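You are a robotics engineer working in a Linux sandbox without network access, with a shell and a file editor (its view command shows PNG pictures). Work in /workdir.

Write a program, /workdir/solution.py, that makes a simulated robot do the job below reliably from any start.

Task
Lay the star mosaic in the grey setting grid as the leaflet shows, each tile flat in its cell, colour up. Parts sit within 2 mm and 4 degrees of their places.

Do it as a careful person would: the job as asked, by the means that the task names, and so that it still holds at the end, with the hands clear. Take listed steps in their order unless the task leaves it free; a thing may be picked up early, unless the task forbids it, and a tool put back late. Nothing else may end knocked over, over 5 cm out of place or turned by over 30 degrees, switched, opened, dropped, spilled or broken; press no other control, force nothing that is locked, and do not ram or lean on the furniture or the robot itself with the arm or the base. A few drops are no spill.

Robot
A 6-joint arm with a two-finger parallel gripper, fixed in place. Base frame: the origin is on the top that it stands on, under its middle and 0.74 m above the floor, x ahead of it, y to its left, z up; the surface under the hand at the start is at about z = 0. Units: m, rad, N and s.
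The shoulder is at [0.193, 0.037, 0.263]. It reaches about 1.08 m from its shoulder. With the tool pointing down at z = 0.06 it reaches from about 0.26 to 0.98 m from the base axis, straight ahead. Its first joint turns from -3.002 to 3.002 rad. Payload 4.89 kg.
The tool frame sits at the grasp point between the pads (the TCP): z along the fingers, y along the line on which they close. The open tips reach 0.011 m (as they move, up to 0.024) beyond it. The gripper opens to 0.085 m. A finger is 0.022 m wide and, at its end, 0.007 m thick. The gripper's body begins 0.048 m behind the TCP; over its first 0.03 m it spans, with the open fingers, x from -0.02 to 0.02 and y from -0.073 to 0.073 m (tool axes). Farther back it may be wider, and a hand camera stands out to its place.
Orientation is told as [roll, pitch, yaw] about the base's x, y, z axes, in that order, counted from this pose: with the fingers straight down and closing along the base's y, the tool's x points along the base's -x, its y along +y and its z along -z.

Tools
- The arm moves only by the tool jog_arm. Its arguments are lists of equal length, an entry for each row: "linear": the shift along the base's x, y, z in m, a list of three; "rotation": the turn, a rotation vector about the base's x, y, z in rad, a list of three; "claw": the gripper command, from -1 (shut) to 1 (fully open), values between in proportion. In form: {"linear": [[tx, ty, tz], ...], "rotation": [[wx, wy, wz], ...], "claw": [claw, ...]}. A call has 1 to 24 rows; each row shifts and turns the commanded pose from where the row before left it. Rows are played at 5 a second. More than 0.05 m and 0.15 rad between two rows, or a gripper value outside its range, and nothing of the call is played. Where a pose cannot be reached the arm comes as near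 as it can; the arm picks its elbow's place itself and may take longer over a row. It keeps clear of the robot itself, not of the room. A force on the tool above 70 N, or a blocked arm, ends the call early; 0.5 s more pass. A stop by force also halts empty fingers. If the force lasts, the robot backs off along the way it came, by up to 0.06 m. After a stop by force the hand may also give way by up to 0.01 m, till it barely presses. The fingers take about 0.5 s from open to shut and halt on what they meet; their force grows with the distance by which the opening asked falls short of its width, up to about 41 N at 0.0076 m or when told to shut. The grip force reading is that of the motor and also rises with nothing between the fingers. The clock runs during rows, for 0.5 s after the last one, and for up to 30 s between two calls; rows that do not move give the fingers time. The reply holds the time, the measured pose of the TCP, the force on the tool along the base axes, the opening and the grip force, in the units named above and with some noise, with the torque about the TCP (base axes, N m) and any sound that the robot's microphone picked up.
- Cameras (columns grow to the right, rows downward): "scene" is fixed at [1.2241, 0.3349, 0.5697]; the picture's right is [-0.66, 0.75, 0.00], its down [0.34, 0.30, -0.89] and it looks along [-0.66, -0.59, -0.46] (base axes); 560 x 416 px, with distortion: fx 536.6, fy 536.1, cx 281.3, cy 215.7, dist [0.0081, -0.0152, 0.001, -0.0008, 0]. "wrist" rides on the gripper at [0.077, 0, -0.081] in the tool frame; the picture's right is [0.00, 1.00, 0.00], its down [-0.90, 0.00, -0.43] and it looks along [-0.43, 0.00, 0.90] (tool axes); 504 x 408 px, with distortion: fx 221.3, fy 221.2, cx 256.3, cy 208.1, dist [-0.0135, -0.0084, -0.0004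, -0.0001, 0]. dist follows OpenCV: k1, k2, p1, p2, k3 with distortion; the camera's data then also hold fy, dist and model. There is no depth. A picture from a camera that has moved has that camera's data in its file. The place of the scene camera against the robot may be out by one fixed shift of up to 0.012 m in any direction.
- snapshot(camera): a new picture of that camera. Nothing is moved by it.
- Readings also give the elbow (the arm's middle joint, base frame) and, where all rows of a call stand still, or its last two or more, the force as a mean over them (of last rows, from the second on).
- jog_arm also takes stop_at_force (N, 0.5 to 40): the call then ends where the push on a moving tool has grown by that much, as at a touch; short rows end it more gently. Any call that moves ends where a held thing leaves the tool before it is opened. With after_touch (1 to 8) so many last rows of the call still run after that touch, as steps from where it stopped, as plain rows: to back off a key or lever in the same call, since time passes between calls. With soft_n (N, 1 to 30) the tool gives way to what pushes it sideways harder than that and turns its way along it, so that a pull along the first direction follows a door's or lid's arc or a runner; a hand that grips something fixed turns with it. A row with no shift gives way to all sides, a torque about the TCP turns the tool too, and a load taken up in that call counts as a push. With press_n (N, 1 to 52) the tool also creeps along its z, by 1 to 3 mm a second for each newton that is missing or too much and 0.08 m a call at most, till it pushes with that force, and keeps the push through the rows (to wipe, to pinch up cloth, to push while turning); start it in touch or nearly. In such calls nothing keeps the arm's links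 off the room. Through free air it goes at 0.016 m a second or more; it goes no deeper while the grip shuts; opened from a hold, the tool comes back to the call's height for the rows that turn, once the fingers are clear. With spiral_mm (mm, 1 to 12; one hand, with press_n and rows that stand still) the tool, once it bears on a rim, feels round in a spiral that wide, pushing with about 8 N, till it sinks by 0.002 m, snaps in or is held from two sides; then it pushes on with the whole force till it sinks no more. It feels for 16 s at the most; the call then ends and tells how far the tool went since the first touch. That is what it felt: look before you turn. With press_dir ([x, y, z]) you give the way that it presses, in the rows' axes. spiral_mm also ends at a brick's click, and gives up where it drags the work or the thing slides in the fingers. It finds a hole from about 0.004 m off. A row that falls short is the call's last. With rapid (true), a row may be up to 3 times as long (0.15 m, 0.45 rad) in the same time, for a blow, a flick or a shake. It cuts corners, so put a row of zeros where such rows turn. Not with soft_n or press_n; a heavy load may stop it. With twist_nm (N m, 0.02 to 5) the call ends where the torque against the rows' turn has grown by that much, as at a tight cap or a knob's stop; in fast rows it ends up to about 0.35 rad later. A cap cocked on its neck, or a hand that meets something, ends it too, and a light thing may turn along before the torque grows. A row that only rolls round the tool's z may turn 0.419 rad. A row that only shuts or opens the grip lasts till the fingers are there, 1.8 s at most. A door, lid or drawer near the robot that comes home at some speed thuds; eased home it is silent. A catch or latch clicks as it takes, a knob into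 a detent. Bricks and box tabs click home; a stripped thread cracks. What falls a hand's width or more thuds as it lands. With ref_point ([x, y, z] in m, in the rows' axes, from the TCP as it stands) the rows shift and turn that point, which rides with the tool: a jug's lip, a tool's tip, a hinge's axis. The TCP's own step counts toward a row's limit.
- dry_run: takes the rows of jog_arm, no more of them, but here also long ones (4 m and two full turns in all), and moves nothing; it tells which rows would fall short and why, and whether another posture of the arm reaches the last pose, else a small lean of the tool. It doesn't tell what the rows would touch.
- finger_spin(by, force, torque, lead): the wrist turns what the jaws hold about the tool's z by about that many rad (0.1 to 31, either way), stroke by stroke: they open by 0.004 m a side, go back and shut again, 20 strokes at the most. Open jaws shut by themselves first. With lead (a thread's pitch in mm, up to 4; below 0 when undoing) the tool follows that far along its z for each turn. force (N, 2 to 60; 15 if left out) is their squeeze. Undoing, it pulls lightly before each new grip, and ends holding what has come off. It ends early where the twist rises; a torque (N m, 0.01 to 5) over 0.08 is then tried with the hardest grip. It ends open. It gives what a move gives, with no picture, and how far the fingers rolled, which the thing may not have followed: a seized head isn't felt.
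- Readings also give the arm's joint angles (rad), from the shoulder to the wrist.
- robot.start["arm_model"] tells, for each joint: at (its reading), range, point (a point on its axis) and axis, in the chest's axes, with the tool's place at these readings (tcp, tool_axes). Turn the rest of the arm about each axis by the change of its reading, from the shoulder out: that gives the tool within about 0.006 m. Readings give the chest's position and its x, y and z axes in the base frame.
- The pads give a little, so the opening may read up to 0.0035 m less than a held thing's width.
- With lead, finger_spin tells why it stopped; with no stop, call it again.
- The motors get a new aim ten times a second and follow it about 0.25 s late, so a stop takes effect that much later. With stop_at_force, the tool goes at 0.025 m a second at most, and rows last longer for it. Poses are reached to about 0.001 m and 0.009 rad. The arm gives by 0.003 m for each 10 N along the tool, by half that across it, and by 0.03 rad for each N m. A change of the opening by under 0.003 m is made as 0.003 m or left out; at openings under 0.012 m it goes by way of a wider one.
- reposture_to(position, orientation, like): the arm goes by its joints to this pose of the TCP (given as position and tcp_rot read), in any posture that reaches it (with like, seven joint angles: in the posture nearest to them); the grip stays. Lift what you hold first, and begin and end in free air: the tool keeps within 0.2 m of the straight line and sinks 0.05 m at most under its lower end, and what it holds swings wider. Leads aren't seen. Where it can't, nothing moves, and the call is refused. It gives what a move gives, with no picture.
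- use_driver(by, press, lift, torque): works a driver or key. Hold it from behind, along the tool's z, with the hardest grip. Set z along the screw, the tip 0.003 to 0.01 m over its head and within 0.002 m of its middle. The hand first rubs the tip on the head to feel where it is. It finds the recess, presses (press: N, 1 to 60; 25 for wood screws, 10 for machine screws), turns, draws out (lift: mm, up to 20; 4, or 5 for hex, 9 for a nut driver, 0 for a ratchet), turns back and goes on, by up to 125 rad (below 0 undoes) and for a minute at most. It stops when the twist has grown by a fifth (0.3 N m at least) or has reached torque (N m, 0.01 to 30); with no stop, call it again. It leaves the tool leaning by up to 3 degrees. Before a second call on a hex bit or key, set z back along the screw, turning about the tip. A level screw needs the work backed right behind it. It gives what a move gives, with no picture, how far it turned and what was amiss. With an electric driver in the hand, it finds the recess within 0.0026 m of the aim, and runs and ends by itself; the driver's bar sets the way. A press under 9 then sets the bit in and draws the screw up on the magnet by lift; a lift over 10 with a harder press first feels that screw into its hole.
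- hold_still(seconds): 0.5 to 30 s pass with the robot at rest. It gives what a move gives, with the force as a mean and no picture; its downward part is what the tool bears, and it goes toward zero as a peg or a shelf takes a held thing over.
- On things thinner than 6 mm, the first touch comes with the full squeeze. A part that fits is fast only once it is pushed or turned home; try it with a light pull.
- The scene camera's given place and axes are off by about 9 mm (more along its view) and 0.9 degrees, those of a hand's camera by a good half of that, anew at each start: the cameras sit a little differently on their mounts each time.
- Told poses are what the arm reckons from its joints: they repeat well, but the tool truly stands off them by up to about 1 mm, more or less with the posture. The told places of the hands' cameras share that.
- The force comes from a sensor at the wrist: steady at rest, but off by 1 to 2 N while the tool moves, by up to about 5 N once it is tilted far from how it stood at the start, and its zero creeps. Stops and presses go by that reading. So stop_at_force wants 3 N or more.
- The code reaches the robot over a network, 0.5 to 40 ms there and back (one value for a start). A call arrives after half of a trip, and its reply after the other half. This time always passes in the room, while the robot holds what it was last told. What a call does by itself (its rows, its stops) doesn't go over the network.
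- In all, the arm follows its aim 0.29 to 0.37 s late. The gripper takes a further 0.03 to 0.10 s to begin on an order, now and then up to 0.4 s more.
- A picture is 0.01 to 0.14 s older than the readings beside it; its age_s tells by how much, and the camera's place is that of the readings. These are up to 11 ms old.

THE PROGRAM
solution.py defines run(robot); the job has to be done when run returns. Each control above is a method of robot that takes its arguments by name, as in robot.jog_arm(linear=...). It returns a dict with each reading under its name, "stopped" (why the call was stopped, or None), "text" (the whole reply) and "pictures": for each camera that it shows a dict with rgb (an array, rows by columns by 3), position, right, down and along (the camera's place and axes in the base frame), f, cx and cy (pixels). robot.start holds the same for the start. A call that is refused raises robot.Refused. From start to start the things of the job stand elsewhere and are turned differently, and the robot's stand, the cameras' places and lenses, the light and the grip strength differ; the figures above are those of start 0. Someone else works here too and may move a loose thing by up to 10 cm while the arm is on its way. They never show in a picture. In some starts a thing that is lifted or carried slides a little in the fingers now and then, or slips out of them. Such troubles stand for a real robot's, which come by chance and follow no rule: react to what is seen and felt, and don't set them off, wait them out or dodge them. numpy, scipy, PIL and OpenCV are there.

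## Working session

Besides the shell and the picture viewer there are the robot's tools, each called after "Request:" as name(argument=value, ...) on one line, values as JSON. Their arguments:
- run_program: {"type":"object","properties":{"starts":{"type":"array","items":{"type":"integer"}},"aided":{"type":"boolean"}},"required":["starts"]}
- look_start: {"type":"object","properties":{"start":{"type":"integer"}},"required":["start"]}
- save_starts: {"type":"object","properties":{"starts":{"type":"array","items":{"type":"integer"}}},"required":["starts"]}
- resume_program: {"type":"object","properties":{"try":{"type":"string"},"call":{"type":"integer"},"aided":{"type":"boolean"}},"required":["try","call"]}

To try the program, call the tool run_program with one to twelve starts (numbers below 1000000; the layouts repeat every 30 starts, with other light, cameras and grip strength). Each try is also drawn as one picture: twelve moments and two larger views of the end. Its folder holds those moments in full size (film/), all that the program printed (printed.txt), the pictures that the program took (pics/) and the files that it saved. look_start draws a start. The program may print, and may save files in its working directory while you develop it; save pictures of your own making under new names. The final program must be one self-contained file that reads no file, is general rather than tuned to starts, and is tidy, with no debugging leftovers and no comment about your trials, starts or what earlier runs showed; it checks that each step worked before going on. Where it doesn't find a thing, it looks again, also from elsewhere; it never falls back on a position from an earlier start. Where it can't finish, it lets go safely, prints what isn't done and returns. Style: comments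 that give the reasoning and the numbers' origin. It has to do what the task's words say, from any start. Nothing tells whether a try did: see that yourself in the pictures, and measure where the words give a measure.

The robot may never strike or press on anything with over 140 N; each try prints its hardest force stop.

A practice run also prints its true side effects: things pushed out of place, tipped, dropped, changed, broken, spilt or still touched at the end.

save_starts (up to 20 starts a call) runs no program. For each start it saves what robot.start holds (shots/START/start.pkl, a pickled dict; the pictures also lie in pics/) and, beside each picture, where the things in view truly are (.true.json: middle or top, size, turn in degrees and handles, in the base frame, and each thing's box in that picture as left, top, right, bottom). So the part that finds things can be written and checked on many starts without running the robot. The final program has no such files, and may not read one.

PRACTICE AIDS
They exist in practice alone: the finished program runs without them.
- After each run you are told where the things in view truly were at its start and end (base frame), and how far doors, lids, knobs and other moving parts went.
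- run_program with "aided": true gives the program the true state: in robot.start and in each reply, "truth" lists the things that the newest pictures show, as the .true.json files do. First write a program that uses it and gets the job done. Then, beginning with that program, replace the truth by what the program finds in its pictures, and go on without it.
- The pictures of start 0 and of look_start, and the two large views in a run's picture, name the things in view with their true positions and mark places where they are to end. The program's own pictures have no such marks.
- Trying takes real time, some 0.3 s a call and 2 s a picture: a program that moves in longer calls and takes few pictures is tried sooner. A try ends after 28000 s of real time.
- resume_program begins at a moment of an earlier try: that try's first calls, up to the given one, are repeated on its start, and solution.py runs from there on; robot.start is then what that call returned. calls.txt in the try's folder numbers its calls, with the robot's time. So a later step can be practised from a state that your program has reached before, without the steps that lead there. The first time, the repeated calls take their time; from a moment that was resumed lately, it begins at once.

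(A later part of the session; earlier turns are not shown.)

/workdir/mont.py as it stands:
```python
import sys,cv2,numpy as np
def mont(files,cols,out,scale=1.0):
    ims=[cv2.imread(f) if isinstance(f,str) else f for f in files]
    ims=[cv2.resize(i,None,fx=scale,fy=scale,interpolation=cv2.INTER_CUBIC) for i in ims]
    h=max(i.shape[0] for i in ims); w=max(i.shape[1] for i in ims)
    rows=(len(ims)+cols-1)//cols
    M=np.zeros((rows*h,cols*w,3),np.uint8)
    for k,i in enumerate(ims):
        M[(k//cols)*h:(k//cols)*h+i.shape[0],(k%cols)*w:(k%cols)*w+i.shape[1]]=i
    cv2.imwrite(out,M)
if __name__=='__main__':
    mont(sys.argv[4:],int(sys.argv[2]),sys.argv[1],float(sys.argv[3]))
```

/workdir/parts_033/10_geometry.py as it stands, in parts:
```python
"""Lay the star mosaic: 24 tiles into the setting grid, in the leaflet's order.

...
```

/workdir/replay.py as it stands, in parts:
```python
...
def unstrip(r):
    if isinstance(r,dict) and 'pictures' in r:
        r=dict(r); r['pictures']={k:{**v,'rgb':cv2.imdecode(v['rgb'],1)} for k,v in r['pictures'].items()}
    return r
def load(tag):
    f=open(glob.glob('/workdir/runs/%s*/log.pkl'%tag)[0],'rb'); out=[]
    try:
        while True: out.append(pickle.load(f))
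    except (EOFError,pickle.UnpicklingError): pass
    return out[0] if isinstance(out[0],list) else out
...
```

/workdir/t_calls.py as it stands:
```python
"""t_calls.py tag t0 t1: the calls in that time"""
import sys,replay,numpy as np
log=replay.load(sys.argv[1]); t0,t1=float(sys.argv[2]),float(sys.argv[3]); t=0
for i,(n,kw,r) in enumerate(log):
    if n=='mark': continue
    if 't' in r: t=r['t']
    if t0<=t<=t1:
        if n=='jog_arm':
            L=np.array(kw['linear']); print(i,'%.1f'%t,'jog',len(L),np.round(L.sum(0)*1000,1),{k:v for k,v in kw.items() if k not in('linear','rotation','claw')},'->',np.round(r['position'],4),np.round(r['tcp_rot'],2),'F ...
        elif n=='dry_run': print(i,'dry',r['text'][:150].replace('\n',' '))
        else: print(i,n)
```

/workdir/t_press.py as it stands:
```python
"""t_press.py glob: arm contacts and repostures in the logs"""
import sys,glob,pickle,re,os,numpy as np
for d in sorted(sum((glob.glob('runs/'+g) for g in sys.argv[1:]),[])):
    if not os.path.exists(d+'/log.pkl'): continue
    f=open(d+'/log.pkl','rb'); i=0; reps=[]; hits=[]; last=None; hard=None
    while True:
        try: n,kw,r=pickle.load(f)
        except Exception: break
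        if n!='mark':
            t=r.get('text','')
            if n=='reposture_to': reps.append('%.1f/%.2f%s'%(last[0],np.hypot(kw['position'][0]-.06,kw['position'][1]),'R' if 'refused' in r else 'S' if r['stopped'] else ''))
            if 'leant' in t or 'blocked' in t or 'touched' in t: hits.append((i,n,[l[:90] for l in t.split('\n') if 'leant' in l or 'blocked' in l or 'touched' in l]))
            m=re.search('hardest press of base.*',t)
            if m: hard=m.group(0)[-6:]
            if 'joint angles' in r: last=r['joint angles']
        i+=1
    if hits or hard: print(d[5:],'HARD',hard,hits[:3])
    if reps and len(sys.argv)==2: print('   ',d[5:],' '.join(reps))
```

Request:
run_program(starts=[3,266,257,269,264,267,250,253,255,256,259,260])

```text
start 3: the program ran to its end; ended at 1093 s after 680 calls; force stops 0; side effects: none; picture: runs/033_start3/film.png
truly, at the start (base frame, m): mosaic setting grid middle [0.411, -0.444, 0.014], turned 96.0 degrees; diamond tile middle [0.275, -0.644, 0.017], turned 92.0 degrees; diamond tile middle [0.17, -0.708, 0.017], turned 87.0 degrees; diamond tile middle [0.275, -0.772, 0.017], turned 91.0 degrees; diamond tile middle [0.132, -0.845, 0.017], turned 43.0 degrees; diamond tile middle [0.187, -0.638, 0.017], turned -158.0 degrees; diamond tile middle [0.275, -0.708, 0.017], turned 87.0 degrees; diamond tile middle [0.17, -0.772, 0.017], turned 91.0 degrees; diamond tile middle [0.328, -0.891, 0.014], turned 156.0 degrees; triangle tile middle [0.376, -0.649, 0.017], turned 92.0 degrees; triangle tile middle [0.38, -0.777, 0.017], turned 62.0 degrees; triangle tile middle [0.396, -0.87, 0.017], turned 180.0 degrees; triangle tile middle [0.249, -0.885, 0.013], turned 94.0 degrees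; square tile middle [0.345, -0.029, 0.017], turned -164.0 degrees; square tile middle [0.375, -0.127, 0.017], turned 87.0 degrees; square tile middle [0.375, -0.193, 0.017], turned 91.0 degrees
truly, at the end (base frame, m): mosaic setting grid middle [0.411, -0.444, 0.014], turned 96.0 degrees; diamond tile middle [0.373, -0.465, 0.032], turned 118.0 degrees; diamond tile middle [0.448, -0.424, 0.032], turned 118.0 degrees; diamond tile middle [0.391, -0.407, 0.032], turned 28.0 degrees; diamond tile middle [0.431, -0.482, 0.032], turned 28.0 degrees; diamond tile middle [0.452, -0.457, 0.032], turned -107.0 degrees; diamond tile middle [0.423, -0.404, 0.032], turned 163.0 degrees; diamond tile middle [0.37, -0.432, 0.032], turned 73.0 degrees; diamond tile middle [0.398, -0.485, 0.032], turned 164.0 degrees; triangle tile middle [0.405, -0.381, 0.032], turned 96.0 degrees; triangle tile middle [0.473, -0.437, 0.032], turned 6.0 degrees; triangle tile middle [0.417, -0.506, 0.032], turned -85.0 degrees; triangle tile middle [0.349, -0.45, 0.032], turned -174.0 degrees; square tile middle [0.362, -0.505, 0.032], turned 96.0 degrees; square tile middle [0.46, -0.383, 0.032], turned 96.0 degrees; square tile middle [0.472, -0.493, 0.032], turned 96.0 degrees
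Trying again, as nothing is to be felt where a face should be
The mosaic is laid.

start 266: the program ran to its end; ended at 1148 s after 656 calls; force stops 0; side effects: none; picture: runs/033_start266/film.png
truly, at the start (base frame, m): mosaic setting grid middle [0.328, -0.102, 0.014], turned -83.0 degrees; diamond tile middle [0.375, 0.094, 0.017], turned -88.0 degrees; diamond tile middle [0.451, 0.344, 0.008], turned -95.0 degrees; diamond tile middle [0.375, 0.222, 0.017], turned -89.0 degrees; diamond tile middle [0.48, 0.286, 0.017], turned -91.0 degrees; diamond tile middle [0.492, 0.16, 0.017], turned 102.0 degrees; diamond tile middle [0.375, 0.158, 0.017], turned -93.0 degrees; diamond tile middle [0.215, 0.212, 0.014], turned -64.0 degrees; diamond tile middle [0.368, 0.312, 0.017], turned -160.0 degrees; triangle tile middle [0.197, 0.126, 0.008], turned 37.0 degrees; triangle tile middle [0.29, 0.088, 0.017], turned 133.0 degrees; triangle tile middle [0.286, 0.219, 0.017], turned 5.0 degrees; triangle tile middle [0.219, 0.317, 0.015], turned 111.0 degrees; square tile middle [0.274, -0.5, 0.017], turned -88.0 degrees; square tile middle [0.274, -0.433, 0.017], turned -93.0 degrees; square tile middle [0.381, -0.497, 0.017], turned -30.0 degrees
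truly, at the end (base frame, m): mosaic setting grid middle [0.328, -0.102, 0.014], turned -83.0 degrees; diamond tile middle [0.291, -0.123, 0.032], turned -60.0 degrees; diamond tile middle [0.307, -0.065, 0.032], turned -151.0 degrees; diamond tile middle [0.365, -0.081, 0.032], turned -60.0 degrees; diamond tile middle [0.349, -0.139, 0.032], turned -150.0 degrees; diamond tile middle [0.368, -0.113, 0.032], turned 75.0 degrees; diamond tile middle [0.287, -0.091, 0.032], turned -106.0 degrees; diamond tile middle [0.317, -0.143, 0.032], turned 165.0 degrees; diamond tile middle [0.339, -0.061, 0.032], turned 165.0 degrees; triangle tile middle [0.266, -0.11, 0.032], turned -173.0 degrees; triangle tile middle [0.32, -0.04, 0.032], turned 97.0 degrees; triangle tile middle [0.335, -0.165, 0.032], turned -83.0 degrees; triangle tile middle [0.39, -0.095, 0.032], turned 7.0 degrees; square tile middle [0.279, -0.165, 0.032], turned -83.0 degrees; square tile middle [0.266, -0.055, 0.032], turned -83.0 degrees; square tile middle [0.376, -0.04, 0.032], turned 7.0 degrees
Trying again, as the arm did not get through (stopped in row 6: the held thing left the tool)
Trying again, as the arm did not get through (stopped in row 5: the held thing left the tool)
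The mosaic is laid.

start 257: the program ran to its end; ended at 1122 s after 650 calls; force stops 0; side effects: none; picture: runs/033_start257/film.png
truly, at the start (base frame, m): mosaic setting grid middle [0.352, 0.051, 0.014], turned -135.0 degrees; diamond tile middle [0.269, 0.261, 0.017], turned -43.0 degrees; diamond tile middle [0.298, 0.381, 0.017], turned -48.0 degrees; diamond tile middle [0.179, 0.352, 0.017], turned -44.0 degrees; diamond tile middle [0.208, 0.471, 0.017], turned -46.0 degrees; diamond tile middle [0.344, 0.335, 0.017], turned -43.0 degrees; diamond tile middle [0.224, 0.306, 0.017], turned -48.0 degrees; diamond tile middle [0.073, 0.284, 0.017], turned 79.0 degrees; diamond tile middle [0.102, 0.447, 0.014], turned -110.0 degrees; triangle tile middle [0.106, 0.196, 0.008], turned -135.0 degrees; triangle tile middle [0.15, 0.238, 0.017], turned -48.0 degrees; triangle tile middle [0.158, 0.134, 0.014], turned -115.0 degrees; triangle tile middle [0.052, 0.391, 0.012], turned -146.0 degrees; square tile middle [0.458, -0.172, 0.008], turned -142.0 degrees; square tile middle [0.565, -0.175, 0.017], turned -48.0 degrees; square tile middle [0.517, -0.128, 0.017], turned -44.0 degrees
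truly, at the end (base frame, m): mosaic setting grid middle [0.352, 0.051, 0.014], turned -135.0 degrees; diamond tile middle [0.336, 0.012, 0.032], turned -22.0 degrees; diamond tile middle [0.368, 0.091, 0.032], turned -22.0 degrees; diamond tile middle [0.313, 0.068, 0.032], turned -112.0 degrees; diamond tile middle [0.392, 0.035, 0.032], turned -112.0 degrees; diamond tile middle [0.313, 0.035, 0.032], turned -67.0 degrees; diamond tile middle [0.391, 0.068, 0.032], turned -67.0 degrees; diamond tile middle [0.336, 0.091, 0.032], turned 22.0 degrees; diamond tile middle [0.369, 0.013, 0.032], turned -157.0 degrees; triangle tile middle [0.397, 0.096, 0.032], turned 46.0 degrees; triangle tile middle [0.308, 0.007, 0.032], turned -135.0 degrees; triangle tile middle [0.308, 0.096, 0.032], turned 135.0 degrees; triangle tile middle [0.397, 0.006, 0.032], turned -45.0 degrees; square tile middle [0.352, 0.13, 0.032], turned -135.0 degrees; square tile middle [0.274, 0.051, 0.032], turned -45.0 degrees; square tile middle [0.353, -0.027, 0.032], turned -45.0 degrees
Trying again, as nothing is to be felt where a face should be
The mosaic is laid.

start 269: the program ran to its end; ended at 941 s after 570 calls; force stops 0; side effects: none; picture: runs/033_start269/film.png
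truly, at the start (base frame, m): mosaic setting grid middle [0.4, -0.098, 0.014], turned 46.0 degrees; diamond tile middle [0.544, 0.013, 0.017], turned -133.0 degrees; diamond tile middle [0.679, -0.01, 0.017], turned 86.0 degrees; diamond tile middle [0.634, 0.104, 0.017], turned -134.0 degrees; diamond tile middle [0.83, 0.076, 0.008], turned 34.0 degrees; diamond tile middle [0.618, -0.061, 0.017], turned -133.0 degrees; diamond tile middle [0.582, 0.07, 0.017], turned 69.0 degrees; diamond tile middle [0.751, 0.021, 0.017], turned -125.0 degrees; diamond tile middle [0.66, 0.207, 0.017], turned 96.0 degrees; triangle tile middle [0.474, 0.11, 0.017], turned 0.0 degrees; triangle tile middle [0.499, 0.217, 0.008], turned -58.0 degrees; triangle tile middle [0.555, 0.195, 0.017], turned -26.0 degrees; triangle tile middle [0.573, 0.291, 0.008], turned -107.0 degrees; square tile middle [0.107, -0.282, 0.017], turned -138.0 degrees; square tile middle [0.154, -0.234, 0.017], turned -134.0 degrees; square tile middle [0.156, -0.329, 0.017], turned 57.0 degrees
truly, at the end (base frame, m): mosaic setting grid middle [0.4, -0.098, 0.014], turned 46.0 degrees; diamond tile middle [0.385, -0.137, 0.032], turned 158.0 degrees; diamond tile middle [0.44, -0.114, 0.032], turned 68.0 degrees; diamond tile middle [0.416, -0.059, 0.032], turned 158.0 degrees; diamond tile middle [0.361, -0.082, 0.032], turned 68.0 degrees; diamond tile middle [0.44, -0.082, 0.032], turned -67.0 degrees; diamond tile middle [0.416, -0.137, 0.032], turned 23.0 degrees; diamond tile middle [0.361, -0.114, 0.032], turned 114.0 degrees; diamond tile middle [0.384, -0.059, 0.032], turned 23.0 degrees; triangle tile middle [0.446, -0.142, 0.032], turned -44.0 degrees; triangle tile middle [0.357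, -0.143, 0.032], turned -135.0 degrees; triangle tile middle [0.445, -0.053, 0.032], turned 46.0 degrees; triangle tile middle [0.356, -0.053, 0.032], turned 136.0 degrees; square tile middle [0.401, -0.176, 0.032], turned 136.0 degrees; square tile middle [0.322, -0.099, 0.032], turned 136.0 degrees; square tile middle [0.479, -0.097, 0.032], turned -135.0 degrees
Trying again, as there is no place to put the green bar down
The mosaic is laid.

start 264: the program ran to its end; ended at 910 s after 574 calls; force stops 0; side effects: none; picture: runs/033_start264/film.png
truly, at the start (base frame, m): mosaic setting grid middle [0.538, 0.045, 0.014], turned -133.0 degrees; diamond tile middle [0.685, 0.155, 0.017], turned -133.0 degrees; diamond tile middle [0.879, 0.118, 0.014], turned -10.0 degrees; diamond tile middle [0.643, 0.357, 0.008], turned 117.0 degrees; diamond tile middle [0.919, 0.243, 0.017], turned 2.0 degrees; diamond tile middle [0.759, 0.081, 0.017], turned -133.0 degrees; diamond tile middle [0.73, 0.2, 0.017], turned -138.0 degrees; diamond tile middle [0.831, 0.202, 0.017], turned -129.0 degrees; diamond tile middle [0.798, 0.394, 0.008], turned 48.0 degrees; triangle tile middle [0.617, 0.23, 0.017], turned -133.0 degrees; triangle tile middle [0.56, 0.274, 0.008], turned 54.0 degrees; triangle tile middle [0.771, 0.257, 0.017], turned 171.0 degrees; triangle tile middle [0.732, 0.345, 0.017], turned -10.0 degrees; square tile middle [0.323, -0.37, 0.015], turned 28.0 degrees; square tile middle [0.217, -0.196, 0.017], turned 147.0 degrees; square tile middle [0.257, -0.072, 0.017], turned -15.0 degrees
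truly, at the end (base frame, m): mosaic setting grid middle [0.538, 0.045, 0.014], turned -133.0 degrees; diamond tile middle [0.498, 0.06, 0.032], turned -111.0 degrees; diamond tile middle [0.553, 0.085, 0.032], turned -21.0 degrees; diamond tile middle [0.578, 0.03, 0.032], turned 69.0 degrees; diamond tile middle [0.523, 0.005, 0.032], turned -21.0 degrees; diamond tile middle [0.577, 0.062, 0.032], turned -66.0 degrees; diamond tile middle [0.521, 0.084, 0.032], turned -156.0 degrees; diamond tile middle [0.555, 0.006, 0.032], turned -156.0 degrees; diamond tile middle [0.499, 0.027, 0.032], turned -66.0 degrees; triangle tile middle [0.494, -0.001, 0.032], turned -133.0 degrees; triangle tile middle [0.581, 0.09, 0.032], turned 46.0 degrees; triangle tile middle [0.492, 0.088, 0.032], turned 137.0 degrees; triangle tile middle [0.583, 0.002, 0.032], turned -43.0 degrees; square tile middle [0.459, 0.042, 0.032], turned 47.0 degrees; square tile middle [0.616, 0.047, 0.032], turned 137.0 degrees; square tile middle [0.536, 0.123, 0.032], turned 47.0 degrees
Trying again, as the arm did not get through (stopped in row 5: the held thing left the tool)
Trying again, as the arm did not get through (stopped in row 4: the held thing left the tool)
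The mosaic is laid.

start 267: the program ran to its end; ended at 1137 s after 683 calls; force stops 0; side effects: none; picture: runs/033_start267/film.png
truly, at the start (base frame, m): mosaic setting grid middle [0.403, -0.335, 0.014], turned -175.0 degrees; diamond tile middle [0.632, -0.4, 0.017], turned -87.0 degrees; diamond tile middle [0.658, -0.48, 0.017], turned 177.0 degrees; diamond tile middle [0.722, -0.375, 0.017], turned -179.0 degrees; diamond tile middle [0.838, -0.5, 0.013], turned -177.0 degrees; diamond tile middle [0.594, -0.48, 0.017], turned -178.0 degrees; diamond tile middle [0.667, -0.319, 0.017], turned 1.0 degrees; diamond tile middle [0.722, -0.48, 0.017], turned -179.0 degrees; diamond tile middle [0.786, -0.375, 0.017], turned 179.0 degrees; triangle tile middle [0.839, -0.418, 0.008], turned 15.0 degrees; triangle tile middle [0.595, -0.238, 0.017], turned 133.0 degrees; triangle tile middle [0.727, -0.257, 0.017], turned 26.0 degrees; triangle tile middle [0.839, -0.237, 0.008], turned -176.0 degrees; square tile middle [0.01, -0.275, 0.017], turned -178.0 degrees; square tile middle [0.204, -0.201, 0.008], turned 11.0 degrees; square tile middle [0.083, -0.319, 0.017], turned -93.0 degrees
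truly, at the end (base frame, m): mosaic setting grid middle [0.403, -0.335, 0.014], turned -175.0 degrees; diamond tile middle [0.44, -0.316, 0.032], turned -62.0 degrees; diamond tile middle [0.384, -0.298, 0.032], turned -153.0 degrees; diamond tile middle [0.365, -0.355, 0.032], turned 118.0 degrees; diamond tile middle [0.422, -0.373, 0.032], turned -152.0 degrees; diamond tile middle [0.39, -0.376, 0.032], turned 163.0 degrees; diamond tile middle [0.362, -0.323, 0.032], turned -107.0 degrees; diamond tile middle [0.443, -0.348, 0.032], turned 73.0 degrees; diamond tile middle [0.416, -0.295, 0.032], turned 162.0 degrees; triangle tile middle [0.407, -0.398, 0.032], turned -85.0 degrees; triangle tile middle [0.398, -0.272, 0.032], turned 95.0 degrees; triangle tile middle [0.465, -0.33, 0.032], turned 5.0 degrees; triangle tile middle [0.34, -0.341, 0.032], turned -175.0 degrees; square tile middle [0.343, -0.285, 0.032], turned -175.0 degrees; square tile middle [0.463, -0.386, 0.032], turned 5.0 degrees; square tile middle [0.454, -0.275, 0.032], turned -85.0 degrees
Trying again, as a red square cannot be reached
Trying again, as there is no place to put the green bar down
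The mosaic is laid.

start 250: the program ran to its end; ended at 1091 s after 726 calls; force stops 1, the hardest at 70 N; side effects: none; picture: runs/033_start250/film.png
truly, at the start (base frame, m): mosaic setting grid middle [0.501, -0.324, 0.014], turned -172.0 degrees; diamond tile middle [0.694, -0.375, 0.017], turned -178.0 degrees; diamond tile middle [0.758, -0.48, 0.017], turned 177.0 degrees; diamond tile middle [0.822, -0.375, 0.017], turned -179.0 degrees; diamond tile middle [0.886, -0.48, 0.017], turned 179.0 degrees; diamond tile middle [0.694, -0.48, 0.017], turned -178.0 degrees; diamond tile middle [0.758, -0.375, 0.017], turned 177.0 degrees; diamond tile middle [0.937, -0.229, 0.013], turned -125.0 degrees; diamond tile middle [0.899, -0.391, 0.017], turned -161.0 degrees; triangle tile middle [0.736, -0.206, 0.008], turned 89.0 degrees; triangle tile middle [0.811, -0.48, 0.017], turned -17.0 degrees; triangle tile middle [0.848, -0.208, 0.008], turned 90.0 degrees; triangle tile middle [0.924, -0.302, 0.017], turned -84.0 degrees; square tile middle [0.271, -0.204, 0.012], turned 163.0 degrees; square tile middle [0.108, -0.276, 0.017], turned 77.0 degrees; square tile middle [0.243, -0.275, 0.017], turned -179.0 degrees
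truly, at the end (base frame, m): mosaic setting grid middle [0.501, -0.324, 0.014], turned -172.0 degrees; diamond tile middle [0.48, -0.288, 0.032], turned -150.0 degrees; diamond tile middle [0.523, -0.36, 0.032], turned -150.0 degrees; diamond tile middle [0.465, -0.345, 0.032], turned 121.0 degrees; diamond tile middle [0.538, -0.303, 0.032], turned 120.0 degrees; diamond tile middle [0.491, -0.365, 0.032], turned 166.0 degrees; diamond tile middle [0.512, -0.282, 0.032], turned 166.0 degrees; diamond tile middle [0.542, -0.334, 0.032], turned -104.0 degrees; diamond tile middle [0.461, -0.313, 0.032], turned 75.0 degrees; triangle tile middle [0.492, -0.262, 0.032], turned 97.0 degrees; triangle tile middle [0.439, -0.333, 0.032], turned -172.0 degrees; triangle tile middle [0.563, -0.316, 0.032], turned 8.0 degrees; triangle tile middle [0.51, -0.386, 0.032], turned -82.0 degrees; square tile middle [0.564, -0.371, 0.032], turned -172.0 degrees; square tile middle [0.439, -0.276, 0.032], turned 98.0 degrees; square tile middle [0.454, -0.387, 0.032], turned -172.0 degrees
Trying again, as the arm did not get through (stopped in row 6: the held thing left the tool)
Trying again, as the arm did not get through (stopped in row 6: the held thing left the tool)
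Trying again, as the arm did not get through (stopped in row 5: the held thing left the tool)
Trying again, as the white triangle does not lie flat in its cell
Trying again, as the arm did not get through (stopped in row 6: the held thing left the tool)
Trying again, as a finger met something beside the red square
The mosaic is laid.

start 253: the program ran to its end; ended at 938 s after 604 calls; force stops 0; side effects: none; picture: runs/033_start253/film.png
truly, at the start (base frame, m): mosaic setting grid middle [0.49, -0.385, 0.014], turned 178.0 degrees; diamond tile middle [0.697, -0.342, 0.017], turned -22.0 degrees; diamond tile middle [0.758, -0.48, 0.017], turned 177.0 degrees; diamond tile middle [0.841, -0.268, 0.017], turned 3.0 degrees; diamond tile middle [0.924, -0.501, 0.017], turned -95.0 degrees; diamond tile middle [0.694, -0.48, 0.017], turned -178.0 degrees; diamond tile middle [0.829, -0.371, 0.017], turned -142.0 degrees; diamond tile middle [0.822, -0.48, 0.017], turned -179.0 degrees; diamond tile middle [0.938, -0.413, 0.014], turned -54.0 degrees; triangle tile middle [0.69, -0.241, 0.017], turned -133.0 degrees; triangle tile middle [0.763, -0.274, 0.017], turned 177.0 degrees; triangle tile middle [0.914, -0.206, 0.008], turned 105.0 degrees; triangle tile middle [0.907, -0.295, 0.017], turned 56.0 degrees; square tile middle [0.056, -0.325, 0.013], turned -99.0 degrees; square tile middle [0.177, -0.275, 0.017], turned 177.0 degrees; square tile middle [0.243, -0.275, 0.017], turned -179.0 degrees
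truly, at the end (base frame, m): mosaic setting grid middle [0.49, -0.385, 0.014], turned 178.0 degrees; diamond tile middle [0.451, -0.4, 0.032], turned -70.0 degrees; diamond tile middle [0.476, -0.346, 0.032], turned -160.0 degrees; diamond tile middle [0.506, -0.424, 0.032], turned 20.0 degrees; diamond tile middle [0.53, -0.371, 0.032], turned -70.0 degrees; diamond tile middle [0.508, -0.347, 0.032], turned 155.0 degrees; diamond tile middle [0.529, -0.403, 0.032], turned -115.0 degrees; diamond tile middle [0.473, -0.424, 0.032], turned 155.0 degrees; diamond tile middle [0.452, -0.367, 0.032], turned -114.0 degrees; triangle tile middle [0.428, -0.382, 0.032], turned 178.0 degrees; triangle tile middle [0.493, -0.322, 0.032], turned 88.0 degrees; triangle tile middle [0.489, -0.448, 0.032], turned -92.0 degrees; triangle tile middle [0.554, -0.386, 0.032], turned -2.0 degrees; square tile middle [0.544, -0.443, 0.032], turned -92.0 degrees; square tile middle [0.548, -0.332, 0.032], turned 177.0 degrees; square tile middle [0.433, -0.438, 0.032], turned 178.0 degrees
Trying again, as the fingers did not close on the sides of the yellow diamond
The mosaic is laid.

start 255: the program ran to its end; ended at 812 s after 542 calls; force stops 0; side effects: none; picture: runs/033_start255/film.png
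truly, at the start (base frame, m): mosaic setting grid middle [0.501, -0.371, 0.014], turned -176.0 degrees; diamond tile middle [0.694, -0.375, 0.017], turned -178.0 degrees; diamond tile middle [0.758, -0.48, 0.017], turned 177.0 degrees; diamond tile middle [0.822, -0.375, 0.017], turned -179.0 degrees; diamond tile middle [0.886, -0.48, 0.017], turned 179.0 degrees; diamond tile middle [0.694, -0.48, 0.017], turned -178.0 degrees; diamond tile middle [0.758, -0.375, 0.017], turned 177.0 degrees; diamond tile middle [0.822, -0.48, 0.017], turned -179.0 degrees; diamond tile middle [0.886, -0.36, 0.017], turned 2.0 degrees; triangle tile middle [0.699, -0.244, 0.017], turned -98.0 degrees; triangle tile middle [0.891, -0.205, 0.008], turned 172.0 degrees; triangle tile middle [0.772, -0.198, 0.008], turned -50.0 degrees; triangle tile middle [0.891, -0.274, 0.017], turned 179.0 degrees; square tile middle [0.083, -0.289, 0.017], turned -178.0 degrees; square tile middle [0.177, -0.275, 0.017], turned 177.0 degrees; square tile middle [0.243, -0.275, 0.017], turned -179.0 degrees
truly, at the end (base frame, m): mosaic setting grid middle [0.501, -0.371, 0.014], turned -176.0 degrees; diamond tile middle [0.54, -0.352, 0.032], turned 117.0 degrees; diamond tile middle [0.483, -0.333, 0.032], turned -153.0 degrees; diamond tile middle [0.464, -0.39, 0.032], turned 117.0 degrees; diamond tile middle [0.521, -0.41, 0.032], turned 27.0 degrees; diamond tile middle [0.542, -0.384, 0.032], turned -109.0 degrees; diamond tile middle [0.488, -0.412, 0.032], turned 162.0 degrees; diamond tile middle [0.461, -0.358, 0.032], turned -109.0 degrees; diamond tile middle [0.515, -0.331, 0.032], turned -18.0 degrees; triangle tile middle [0.506, -0.434, 0.032], turned -86.0 degrees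; triangle tile middle [0.439, -0.376, 0.032], turned -175.0 degrees; triangle tile middle [0.564, -0.367, 0.032], turned 4.0 degrees; triangle tile middle [0.498, -0.308, 0.032], turned 94.0 degrees; square tile middle [0.442, -0.32, 0.032], turned -176.0 degrees; square tile middle [0.553, -0.312, 0.032], turned -176.0 degrees; square tile middle [0.45, -0.431, 0.032], turned -176.0 degrees
The mosaic is laid.

start 256: the program ran to its end; ended at 934 s after 659 calls; force stops 0; side effects: none; picture: runs/033_start256/film.png
truly, at the start (base frame, m): mosaic setting grid middle [0.455, -0.301, 0.014], turned 177.0 degrees; diamond tile middle [0.639, -0.34, 0.017], turned -109.0 degrees; diamond tile middle [0.708, -0.43, 0.017], turned 177.0 degrees; diamond tile middle [0.772, -0.325, 0.017], turned -179.0 degrees; diamond tile middle [0.895, -0.406, 0.014], turned -81.0 degrees; diamond tile middle [0.644, -0.43, 0.017], turned -178.0 degrees; diamond tile middle [0.887, -0.164, 0.008], turned 38.0 degrees; diamond tile middle [0.773, -0.441, 0.017], turned -173.0 degrees; diamond tile middle [0.88, -0.33, 0.016], turned 131.0 degrees; triangle tile middle [0.649, -0.224, 0.017], turned -178.0 degrees; triangle tile middle [0.661, -0.152, 0.008], turned 17.0 degrees; triangle tile middle [0.764, -0.248, 0.017], turned -54.0 degrees; triangle tile middle [0.794, -0.153, 0.01], turned -13.0 degrees; square tile middle [0.044, -0.256, 0.017], turned -13.0 degrees; square tile middle [0.195, -0.22, 0.017], turned 73.0 degrees; square tile middle [0.264, -0.16, 0.013], turned -77.0 degrees
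truly, at the end (base frame, m): mosaic setting grid middle [0.455, -0.301, 0.014], turned 177.0 degrees; diamond tile middle [0.469, -0.342, 0.032], turned -161.0 degrees; diamond tile middle [0.415, -0.316, 0.032], turned 110.0 degrees; diamond tile middle [0.441, -0.262, 0.032], turned -160.0 degrees; diamond tile middle [0.495, -0.287, 0.032], turned -70.0 degrees; diamond tile middle [0.437, -0.34, 0.032], turned 155.0 degrees; diamond tile middle [0.492, -0.319, 0.032], turned 65.0 degrees; diamond tile middle [0.473, -0.263, 0.032], turned 155.0 degrees; diamond tile middle [0.416, -0.283, 0.032], turned 64.0 degrees; triangle tile middle [0.392, -0.298, 0.032], turned 177.0 degrees; triangle tile middle [0.517, -0.305, 0.032], turned -3.0 degrees; triangle tile middle [0.451, -0.364, 0.032], turned -93.0 degrees; triangle tile middle [0.458, -0.239, 0.032], turned 87.0 degrees; square tile middle [0.513, -0.249, 0.032], turned -3.0 degrees; square tile middle [0.396, -0.354, 0.032], turned -3.0 degrees; square tile middle [0.508, -0.36, 0.032], turned -93.0 degrees
Trying again, as the arm did not get through (stopped in row 3: the held thing left the tool)
The mosaic is laid.

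start 259: the program ran to its end; ended at 878 s after 598 calls; force stops 0; side effects: none; picture: runs/033_start259/film.png
truly, at the start (base frame, m): mosaic setting grid middle [0.408, -0.329, 0.014], turned 177.0 degrees; diamond tile middle [0.594, -0.375, 0.017], turned -178.0 degrees; diamond tile middle [0.658, -0.48, 0.017], turned 177.0 degrees; diamond tile middle [0.604, -0.285, 0.017], turned -169.0 degrees; diamond tile middle [0.812, -0.513, 0.017], turned -77.0 degrees; diamond tile middle [0.594, -0.48, 0.017], turned -178.0 degrees; diamond tile middle [0.694, -0.374, 0.017], turned -109.0 degrees; diamond tile middle [0.722, -0.48, 0.017], turned -179.0 degrees; diamond tile middle [0.786, -0.375, 0.017], turned 179.0 degrees; triangle tile middle [0.591, -0.21, 0.011], turned -120.0 degrees; triangle tile middle [0.663, -0.274, 0.017], turned 177.0 degrees; triangle tile middle [0.727, -0.274, 0.017], turned -179.0 degrees; triangle tile middle [0.825, -0.257, 0.017], turned 125.0 degrees; square tile middle [-0.032, -0.308, 0.015], turned 91.0 degrees; square tile middle [0.077, -0.275, 0.017], turned 177.0 degrees; square tile middle [0.143, -0.275, 0.017], turned -179.0 degrees
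truly, at the end (base frame, m): mosaic setting grid middle [0.408, -0.329, 0.014], turned 177.0 degrees; diamond tile middle [0.369, -0.343, 0.032], turned 110.0 degrees; diamond tile middle [0.423, -0.369, 0.032], turned -160.0 degrees; diamond tile middle [0.394, -0.289, 0.032], turned -160.0 degrees; diamond tile middle [0.448, -0.315, 0.032], turned -71.0 degrees; diamond tile middle [0.39, -0.368, 0.032], turned 155.0 degrees; diamond tile middle [0.37, -0.311, 0.032], turned -115.0 degrees; diamond tile middle [0.447, -0.347, 0.032], turned -115.0 degrees; diamond tile middle [0.427, -0.29, 0.032], turned 155.0 degrees; triangle tile middle [0.471, -0.331, 0.032], turned -3.0 degrees; triangle tile middle [0.345, -0.326, 0.032], turned 177.0 degrees; triangle tile middle [0.411, -0.266, 0.032], turned 87.0 degrees; triangle tile middle [0.406, -0.391, 0.032], turned -92.0 degrees; square tile middle [0.356, -0.27, 0.032], turned 87.0 degrees; square tile middle [0.462, -0.387, 0.032], turned 177.0 degrees; square tile middle [0.466, -0.276, 0.032], turned 177.0 degrees
Trying again, as the arm did not get through (stopped in row 5: the held thing left the tool)
Trying again, as the arm did not get through (stopped in row 6: the held thing left the tool)
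The mosaic is laid.

start 260: the program ran to its end; ended at 996 s after 615 calls; force stops 0; side effects: none; picture: runs/033_start260/film.png
truly, at the start (base frame, m): mosaic setting grid middle [0.398, -0.296, 0.014], turned 2.0 degrees; diamond tile middle [0.597, -0.391, 0.017], turned -2.0 degrees; diamond tile middle [0.672, -0.465, 0.017], turned -4.0 degrees; diamond tile middle [0.722, -0.375, 0.017], turned -179.0 degrees; diamond tile middle [0.836, -0.496, 0.015], turned -84.0 degrees; diamond tile middle [0.595, -0.464, 0.017], turned 88.0 degrees; diamond tile middle [0.658, -0.375, 0.017], turned 177.0 degrees; diamond tile middle [0.75, -0.464, 0.017], turned 24.0 degrees; diamond tile middle [0.813, -0.371, 0.017], turned 62.0 degrees; triangle tile middle [0.586, -0.254, 0.017], turned 82.0 degrees; triangle tile middle [0.675, -0.29, 0.017], turned 161.0 degrees; triangle tile middle [0.729, -0.2, 0.008], turned -18.0 degrees; triangle tile middle [0.84, -0.294, 0.008], turned 46.0 degrees; square tile middle [-0.04, -0.358, 0.014], turned -23.0 degrees; square tile middle [0.077, -0.275, 0.017], turned 177.0 degrees; square tile middle [0.142, -0.238, 0.017], turned -13.0 degrees
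truly, at the end (base frame, m): mosaic setting grid middle [0.398, -0.296, 0.014], turned 2.0 degrees; diamond tile middle [0.36, -0.313, 0.032], turned -66.0 degrees; diamond tile middle [0.416, -0.335, 0.032], turned 24.0 degrees; diamond tile middle [0.381, -0.256, 0.032], turned -156.0 degrees; diamond tile middle [0.437, -0.279, 0.032], turned -66.0 degrees; diamond tile middle [0.358, -0.28, 0.032], turned 69.0 degrees; diamond tile middle [0.383, -0.335, 0.032], turned 159.0 degrees; diamond tile middle [0.438, -0.311, 0.032], turned -111.0 degrees; diamond tile middle [0.413, -0.256, 0.032], turned -21.0 degrees; triangle tile middle [0.397, -0.233, 0.032], turned 92.0 degrees; triangle tile middle [0.335, -0.297, 0.032], turned -178.0 degrees; triangle tile middle [0.401, -0.359, 0.032], turned -88.0 degrees; triangle tile middle [0.461, -0.293, 0.032], turned 2.0 degrees; square tile middle [0.341, -0.241, 0.032], turned -89.0 degrees; square tile middle [0.455, -0.35, 0.032], turned -178.0 degrees; square tile middle [0.452, -0.239, 0.032], turned 2.0 degrees
Trying again, as nothing is to be felt where a face should be
Trying again, as the arm did not get through (stopped in row 9: the held thing left the tool)
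The mosaic is laid.
```

```bash
cd /workdir; cat t_end.py; python t_end.py v/end033.png 4 0.6 033 3 266 257 269 264 267 250 253 255 256 259 260; timeout 300 python t_press.py '033*' | cut -c1-170; grep -h 'BUG' -A8 runs/033_start*/dbg.txt | head; python - <<'E'
import replay
log=replay.load('033_start250')
for i,(n,kw,r) in enumerate(log):
    if n=='jog_arm' and r.get('stopped') and 'as much as was asked' not in r['stopped'] and 'held thing' not in r['stopped']:
        print(i,r['t'],r['stopped'],{k:v for k,v in kw.items() if k not in('linear','rotation','claw')})
E
grep -h inspect runs/033_start*/dbg.txt | awk '{if($5>m)m=$5; a=$6<0?-$6:$6; if(a>r)r=a; if(f==""||$4<f)f=$4} END{print NR,"tiles; worst mm",m,"worst deg",r,"worst fit",f}'
```

```text
"""t_end.py out cols scale run s1 s2..: the last scene frame of each film"""
import sys,cv2,glob
from mont import mont
ims=[]
for s in sys.argv[5:]:
    im=cv2.imread(sorted(glob.glob('runs/%s_start%s/film/*'%(sys.argv[4],s)))[-1])[100:,:].copy(); cv2.putText(im,s,(5,25),0,.8,(0,255,255),2); ims.append(im)
mont(ims,int(sys.argv[2]),sys.argv[1],float(sys.argv[3]))
    033_start253 -1.0/0.36 -1.0/0.36
    033_start256 -0.8/0.36 -0.8/0.36
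    033_start257 -0.6/0.36R -0.8/0.36 -0.6/0.36 -0.8/0.36 -0.6/0.36 -1.8/0.36R -1.7/0.44 -0.8/0.36 -0.6/0.36 -0.6/0.36 -1.4/0.36
    033_start260 -1.0/0.36 -1.0/0.36
    033_start264 -0.2/0.36 -1.7/0.44 -1.7/0.44 -0.2/0.36
    033_start266 -1.6/0.36 0.9/0.44 -1.6/0.36 0.9/0.44 -1.6/0.36 -1.6/0.36 -1.6/0.36 -1.6/0.36 -1.6/0.36 -1.6/0.36 -1.6/0.36 -1.6/0.36 -1.8/0.36 -1.8/0.36 -1.6/0.36
    033_start269 -0.2/0.36 -0.2/0.36 -0.2/0.36
    033_start3 -0.9/0.44 -0.9/0.44
409 596.9 stopped in row 6: the force on the tool passed its limit at 70 N (the readings are from after the stop); the commanded pose is now the measured one {'stop_at_force': 4}
240 tiles; worst mm 2.3 worst deg 1.6 worst fit 0.41
```

View /workdir/v/end033.png

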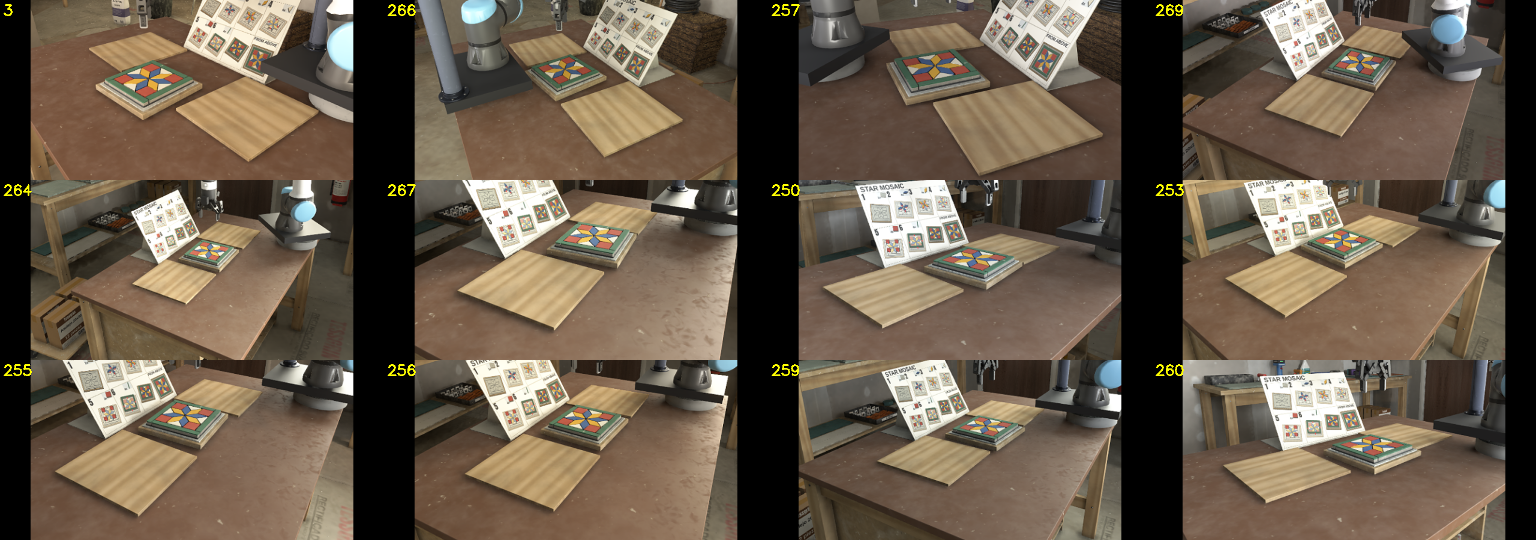

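```bash
cd /workdir; grep inspect runs/033_start*/dbg.txt | awk '$6>1.5' ; for s in $(grep inspect runs/033_start*/dbg.txt | awk '$6>2' | cut -d: -f1 | uniq); do grep -A1 inspect $s | grep -B1 SEAT; done; python t_calls.py 033_start250 585 606 | cut -c1-220; grep -n -B12 -A14 'not lie flat' runs/033_start250/dbg.txt | cut -c1-130; python - <<'E'
import cv2
im=cv2.imread('/workdir/start0/pics/000_scene.png'); print(im.shape)
import glob,replay
log=replay.load('033_start266')
from mont import mont
sn=[i for i,e in enumerate(log) if e[0]=='snapshot']
ims=[list(replay.unstrip(log[i][2])['pictures'].values())[0]['rgb'][...,::-1].copy() for i in sn[-2:]]
f=sorted(glob.glob('/workdir/runs/033_start266/film/*'))[0]
ims.append(cv2.resize(cv2.imread(f),(504,408)))
mont(ims,3,'/workdir/v/chk.png',1.2)
E
```

```text
runs/033_start250/dbg.txt:  inspect b 1 0.70 1.6 0.3
runs/033_start250/dbg.txt:  inspect b 3 0.68 1.8 -0.7
runs/033_start250/dbg.txt:  inspect b 0 0.52 2.1 1.6
runs/033_start253/dbg.txt:  inspect b 1 0.60 1.6 1.4
runs/033_start253/dbg.txt:  inspect b 0 0.71 1.6 -0.1
runs/033_start253/dbg.txt:  inspect y 1 0.86 2.2 0.6
runs/033_start253/dbg.txt:  inspect y 3 0.72 1.7 -0.3
runs/033_start253/dbg.txt:  inspect y 0 0.56 1.6 -1.0
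runs/033_start255/dbg.txt:  inspect b 3 0.64 2.0 1.0
runs/033_start255/dbg.txt:  inspect b 2 0.49 1.6 0.0
runs/033_start256/dbg.txt:  inspect b 0 0.68 1.9 -1.0
runs/033_start257/dbg.txt:  inspect b 3 0.68 2.3 1.1
runs/033_start257/dbg.txt:  inspect b 0 0.69 1.6 0.2
runs/033_start259/dbg.txt:  inspect b 2 0.65 2.1 -1.0
runs/033_start264/dbg.txt:  inspect b 2 0.59 1.8 1.3
runs/033_start266/dbg.txt:  inspect b 3 0.60 1.7 0.9
runs/033_start266/dbg.txt:  inspect b 2 0.76 1.9 0.2
runs/033_start266/dbg.txt:  inspect y 3 0.65 2.1 0.5
runs/033_start266/dbg.txt:  inspect y 1 0.63 2.0 -0.9
runs/033_start267/dbg.txt:  inspect b 1 0.62 1.6 -0.8
runs/033_start267/dbg.txt:  inspect b 3 0.73 2.1 0.7
runs/033_start269/dbg.txt:  inspect b 0 0.63 1.7 0.4
runs/033_start269/dbg.txt:  inspect y 2 0.60 1.6 -1.3
runs/033_start269/dbg.txt:  inspect y 1 0.70 1.9 -0.2
runs/033_start3/dbg.txt:  inspect b 1 0.62 1.6 1.1
runs/033_start3/dbg.txt:  inspect y 1 0.59 2.1 1.1
runs/033_start3/dbg.txt:  inspect y 0 0.58 1.6 -1.1
  inspect b 0 0.52 2.1 1.6
  SEAT -0.2 
  inspect y 1 0.86 2.2 0.6
  SEAT -0.2 
  inspect b 3 0.68 2.3 1.1
  SEAT -0.1 
  inspect b 2 0.65 2.1 -1.0
  SEAT 0.0 
  inspect y 3 0.65 2.1 0.5
  SEAT -0.0 
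--
  inspect y 1 0.63 2.0 -0.9
  SEAT -0.2 
  inspect b 3 0.73 2.1 0.7
  SEAT 0.2 
  inspect y 1 0.59 2.1 1.1
  SEAT -0.3 
402 587.9 jog 13 [-135.3   99.4    0. ] {} -> [ 0.4395 -0.3331  0.0791] [0.   0.   1.71] F [-0.5, -0.6, 0.7] w 0.0281 None
403 snapshot
404 589.1 jog 2 [ 0.3  4.1 -5.4] {} -> [ 0.4397 -0.3284  0.0737] [0.   0.   1.71] F [-0.2, -0.9, 0.3] w 0.0281 None
405 591.4 jog 12 [  0.1  -0.1 -20. ] {'stop_at_force': 4} -> [ 0.4397 -0.3286  0.064 ] [0.   0.   1.71] F [0.1, -0.3, 0.1] w 0.0281 stopped in row 8: the force on the tool changed by as much as was asked; the commanded p
406 592.8 jog 2 [0. 0. 0.] {} -> [ 0.4397 -0.3287  0.064 ] [0.   0.   1.71] F [-0.5, -0.3, 0.2] w 0.0338 None
407 594.1 jog 3 [-0.2 -3.8  9.7] {} -> [ 0.4397 -0.333   0.0737] [0.   0.   1.71] F [-1.1, 0.0, 0.4] w 0.0338 None
408 595.3 jog 2 [0. 0. 0.] {} -> [ 0.4396 -0.333   0.0736] [0.   0.   1.71] F [-1.2, -0.2, 0.4] w 0.008 None
409 596.9 jog 8 [  0.    0.3 -13. ] {'stop_at_force': 4} -> [ 0.44   -0.333   0.0689] [ 0.   -0.    1.71] F [-0.1, 0.8, 4.2] w 0.008 stopped in row 6: the force on the tool passed its limit at 70 N (the readings are from
410 598.4 jog 4 [ 0.   0.  17.4] {} -> [ 0.4397 -0.3328  0.085 ] [0.   0.   1.71] F [-0.7, -0.7, 0.3] w 0.008 None
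411 599.6 jog 2 [0. 0. 0.] {} -> [ 0.4398 -0.3328  0.085 ] [0.   0.   1.71] F [-0.6, -0.8, 0.5] w 0.0141 None
412 601.1 jog 4 [0.  0.  0.9] {} -> [ 0.4395 -0.3328  0.0861] [0.   0.   1.71] F [-0.3, -0.6, 0.4] w 0.0141 None
413 dry every row is in reach
414 602.4 jog 3 [-0.5  0.7 42.5] {} -> [ 0.4395 -0.3324  0.129 ] [0.   0.   1.71] F [-0.7, -0.3, -0.2] w 0.0399 None
415 snapshot
416 dry every row is in reach
136-  cell 3 [-0.09 -0.38  0.1 ]
137-  stop True [0.91 0.15 9.71] -3.2
138-  SEAT 0.1 
139-white triangle at [ 0.811 -0.477  0.028] t=564 f0 0.69
140-   try 1.00 0.98 1 tilt 0 low 4.4
141-   white 1.16 68
142-  felt 5.4 top 25.7 fit 0.87
143-  grip up 1 cost 0.00 0.0281 28.6 [-0.1  0.1 -0.2] tilt 0
144-  held 0.74 [-3.31  0.89 -0.06] 1.2 loose 0.81 [-1.3 -0.2  1.8] [-0.  -0.1  0.1]
145-  cell 2 [-0.07  0.67  0.05]
146-  stop True [-0.23  0.32  9.32] 1.4
147-  SEAT 4.2 RAISED
148:TROUBLE the white triangle does not lie flat in its cell
149-white triangle at [ 0.439 -0.332  0.05 ] t=601 f0 1.00
150-   follow 0.98 1 tilt 0
151-   follow 0.96 2 tilt 0
152-  push [-0.2 -1.   0. ] 2.0 deg level 4.1
153-  SEAT 0.1 
154-red square at [ 0.107 -0.276  0.021] t=634 f0 0.85
155-   try 1.00 0.97 1 tilt 0 low 8.5
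156-   follow 0.96 2 tilt 0
157-  grip  1 cost 1.20 0.0429 31.6 [ 0.2  0.4 -2.8] tilt 7
158-  park [ 0.402 -0.149  0.016] True 0.1 tilt 8 face 0 
159-red square at [ 0.401 -0.149  0.016] t=677 f0 1.00
160-   try 1.00 0.98 1 tilt 0 low -0.0
161-  felt 0.3 top 16.3 fit 0.98
162-  grip up 1 cost 0.00 0.0433 25.7 [-0.  -0.3 -0.1] tilt 0
(416, 560, 3)
```

View /workdir/v/chk.png

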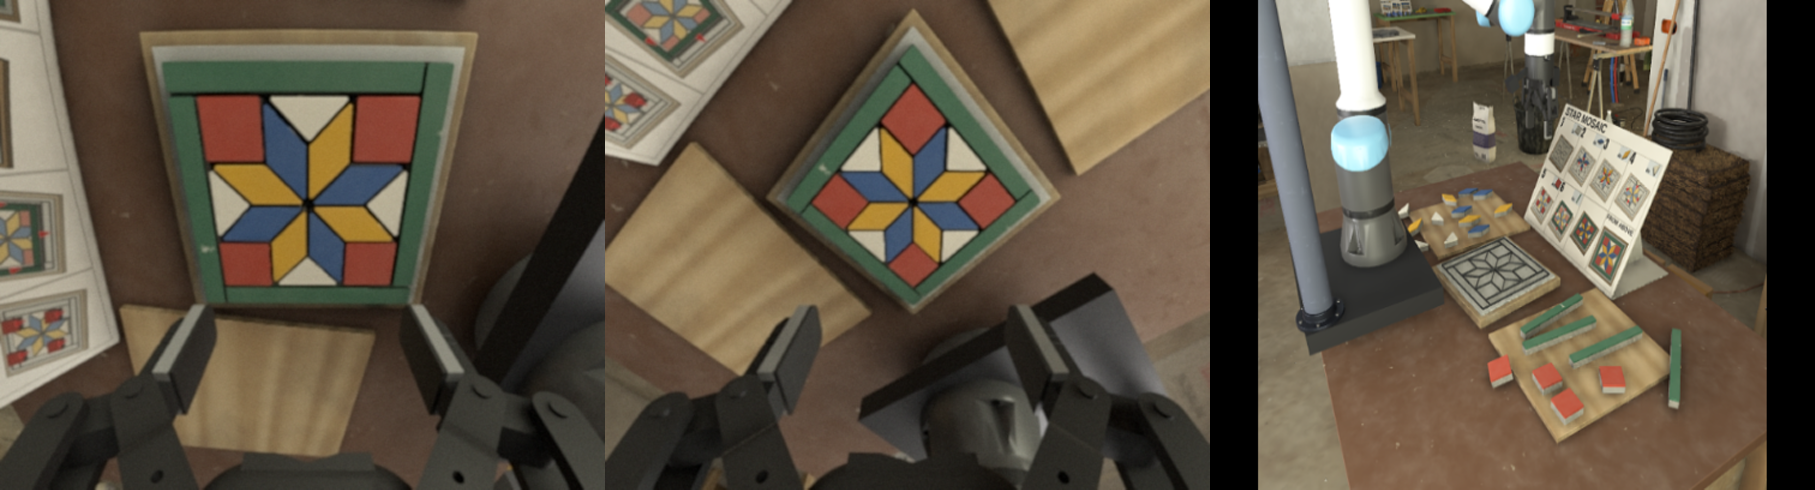

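```bash
cd /workdir; sed -i 's/star mosaic: 24 tiles/star mosaic: 20 tiles/' parts/10_geometry.py; for s in 269 267; do echo == $s; grep -B12 -A12 'no place\|cannot be reached' runs/033_start$s/dbg.txt | grep -v '   try\|   body\|   follow\|   score' | cut -c1-140; done
```

```text
== 269
  SEAT -0.5 
green bar at [ 0.123 -0.453  0.017] t=808 f0 0.51
  grip  1 cost 1.18 0.0179 29.6 [-0.7 -0.2 -0.6] tilt 10
  park [ 0.35  -0.573  0.016] True -0.3 tilt 0 face 0 
green bar at [ 0.35  -0.574  0.016] t=860 f0 1.00
  felt 0.1 top 15.9 fit 0.86
  grip up 1 cost 0.00 0.0179 24.8 [-0.2 -0.3  0.4] tilt 0
board 0.68 [ 0.206 -0.332]
board 0.83 [0.615 0.074]
TROUBLE there is no place to put the green bar down
  park [0.4   0.177 0.016] True -0.2 tilt 0 face 0 
green bar at [0.4   0.177 0.016] t=897 f0 1.00
  felt -0.3 top 15.6 fit 0.87
  grip up -1 cost 0.00 0.0179 25.0 [ 0.1 -0.4 -0.4] tilt 0
  held 0.58 [0.26 0.1  0.01] -0.5 loose 0.63 [-0.1  0.  -0.7] [0.  0.5 0.1]
  cell 0 [-0.77  0.52  0.26]
  stop True [-0.29  0.22  9.1 ] 0.8
  SEAT -0.3 
  inspect b 2 0.73 1.2 -0.2
  inspect b 0 0.63 1.7 0.4
  inspect b 3 0.65 1.3 1.3
== 267
  grip up 1 cost 0.00 0.028 22.6 [-0.2  0.1 -3. ] tilt 0
  held 0.73 [1.08 0.51 0.01] -0.8 loose 0.75 [-0.5 -0.1  0.6] [ 0.  -0.1 -0. ]
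  cell 3 [-0.47 -0.17 -0.18]
  stop True [0.5  0.17 7.04] -2.6
  SEAT -0.0 
red square at [ 0.01  -0.276  0.027] t=479 f0 0.86
  drag [ -72. -229.    0.] tilt 49 touch -0.1 level 24.0 [-3.5  0.   6.1]
  dragged False [ -72. -229.   -0.] [-2.9 -0.5  1.5]
red square at [-0.063 -0.504  0.024] t=516 f1 1.00
TROUBLE a red square cannot be reached
red square at [ 0.081 -0.32   0.026] t=552 f0 0.85
  GONE
red square at [ 0.209 -0.274  0.022] t=552 f0 0.81
  GONE
red square at [ 0.2   -0.205  0.025] t=552 f0 0.73
  GONE
red square at [-0.031 -0.399  0.022] t=552 f2 1.00
  GONE
   note body 0.66 [-0.061 -0.369  0.022]
red square at [ 0.081 -0.32   0.026] t=584 f0 0.79
--
  drag [  12. -129.    0.] tilt 49 touch -0.2 level 17.8 [-1.9  1.4  5.5]
  dragged False [  11. -129.    2.] [-3.4  4.7  7.5]
green bar at [-0.056 -0.541  0.009] t=989 f1 1.00
  grip  1 cost 4.28 0.016 19.5 [0.1 0.  0.1] tilt 30
board 0.75 [ 0.105 -0.388]
board 0.76 [ 0.692 -0.384]
TROUBLE there is no place to put the green bar down
  park [ 0.473 -0.134  0.073] True -0.6 tilt 69 face 45 R
green bar at [ 0.507 -0.148  0.015] t=1060 f0 1.00
  grip  1 cost 2.65 0.016 17.8 [-0.2  0.2  0.1] tilt 0
  park [ 0.401 -0.116  0.018] True 0.1 tilt 50 face 40 R
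green bar at [ 0.405 -0.105  0.016] t=1096 f0 1.00
  felt 0.0 top 15.8 fit 0.91
  grip up 1 cost 0.00 0.018 20.8 [ 0.3 -0.3 -0.7] tilt 0
```

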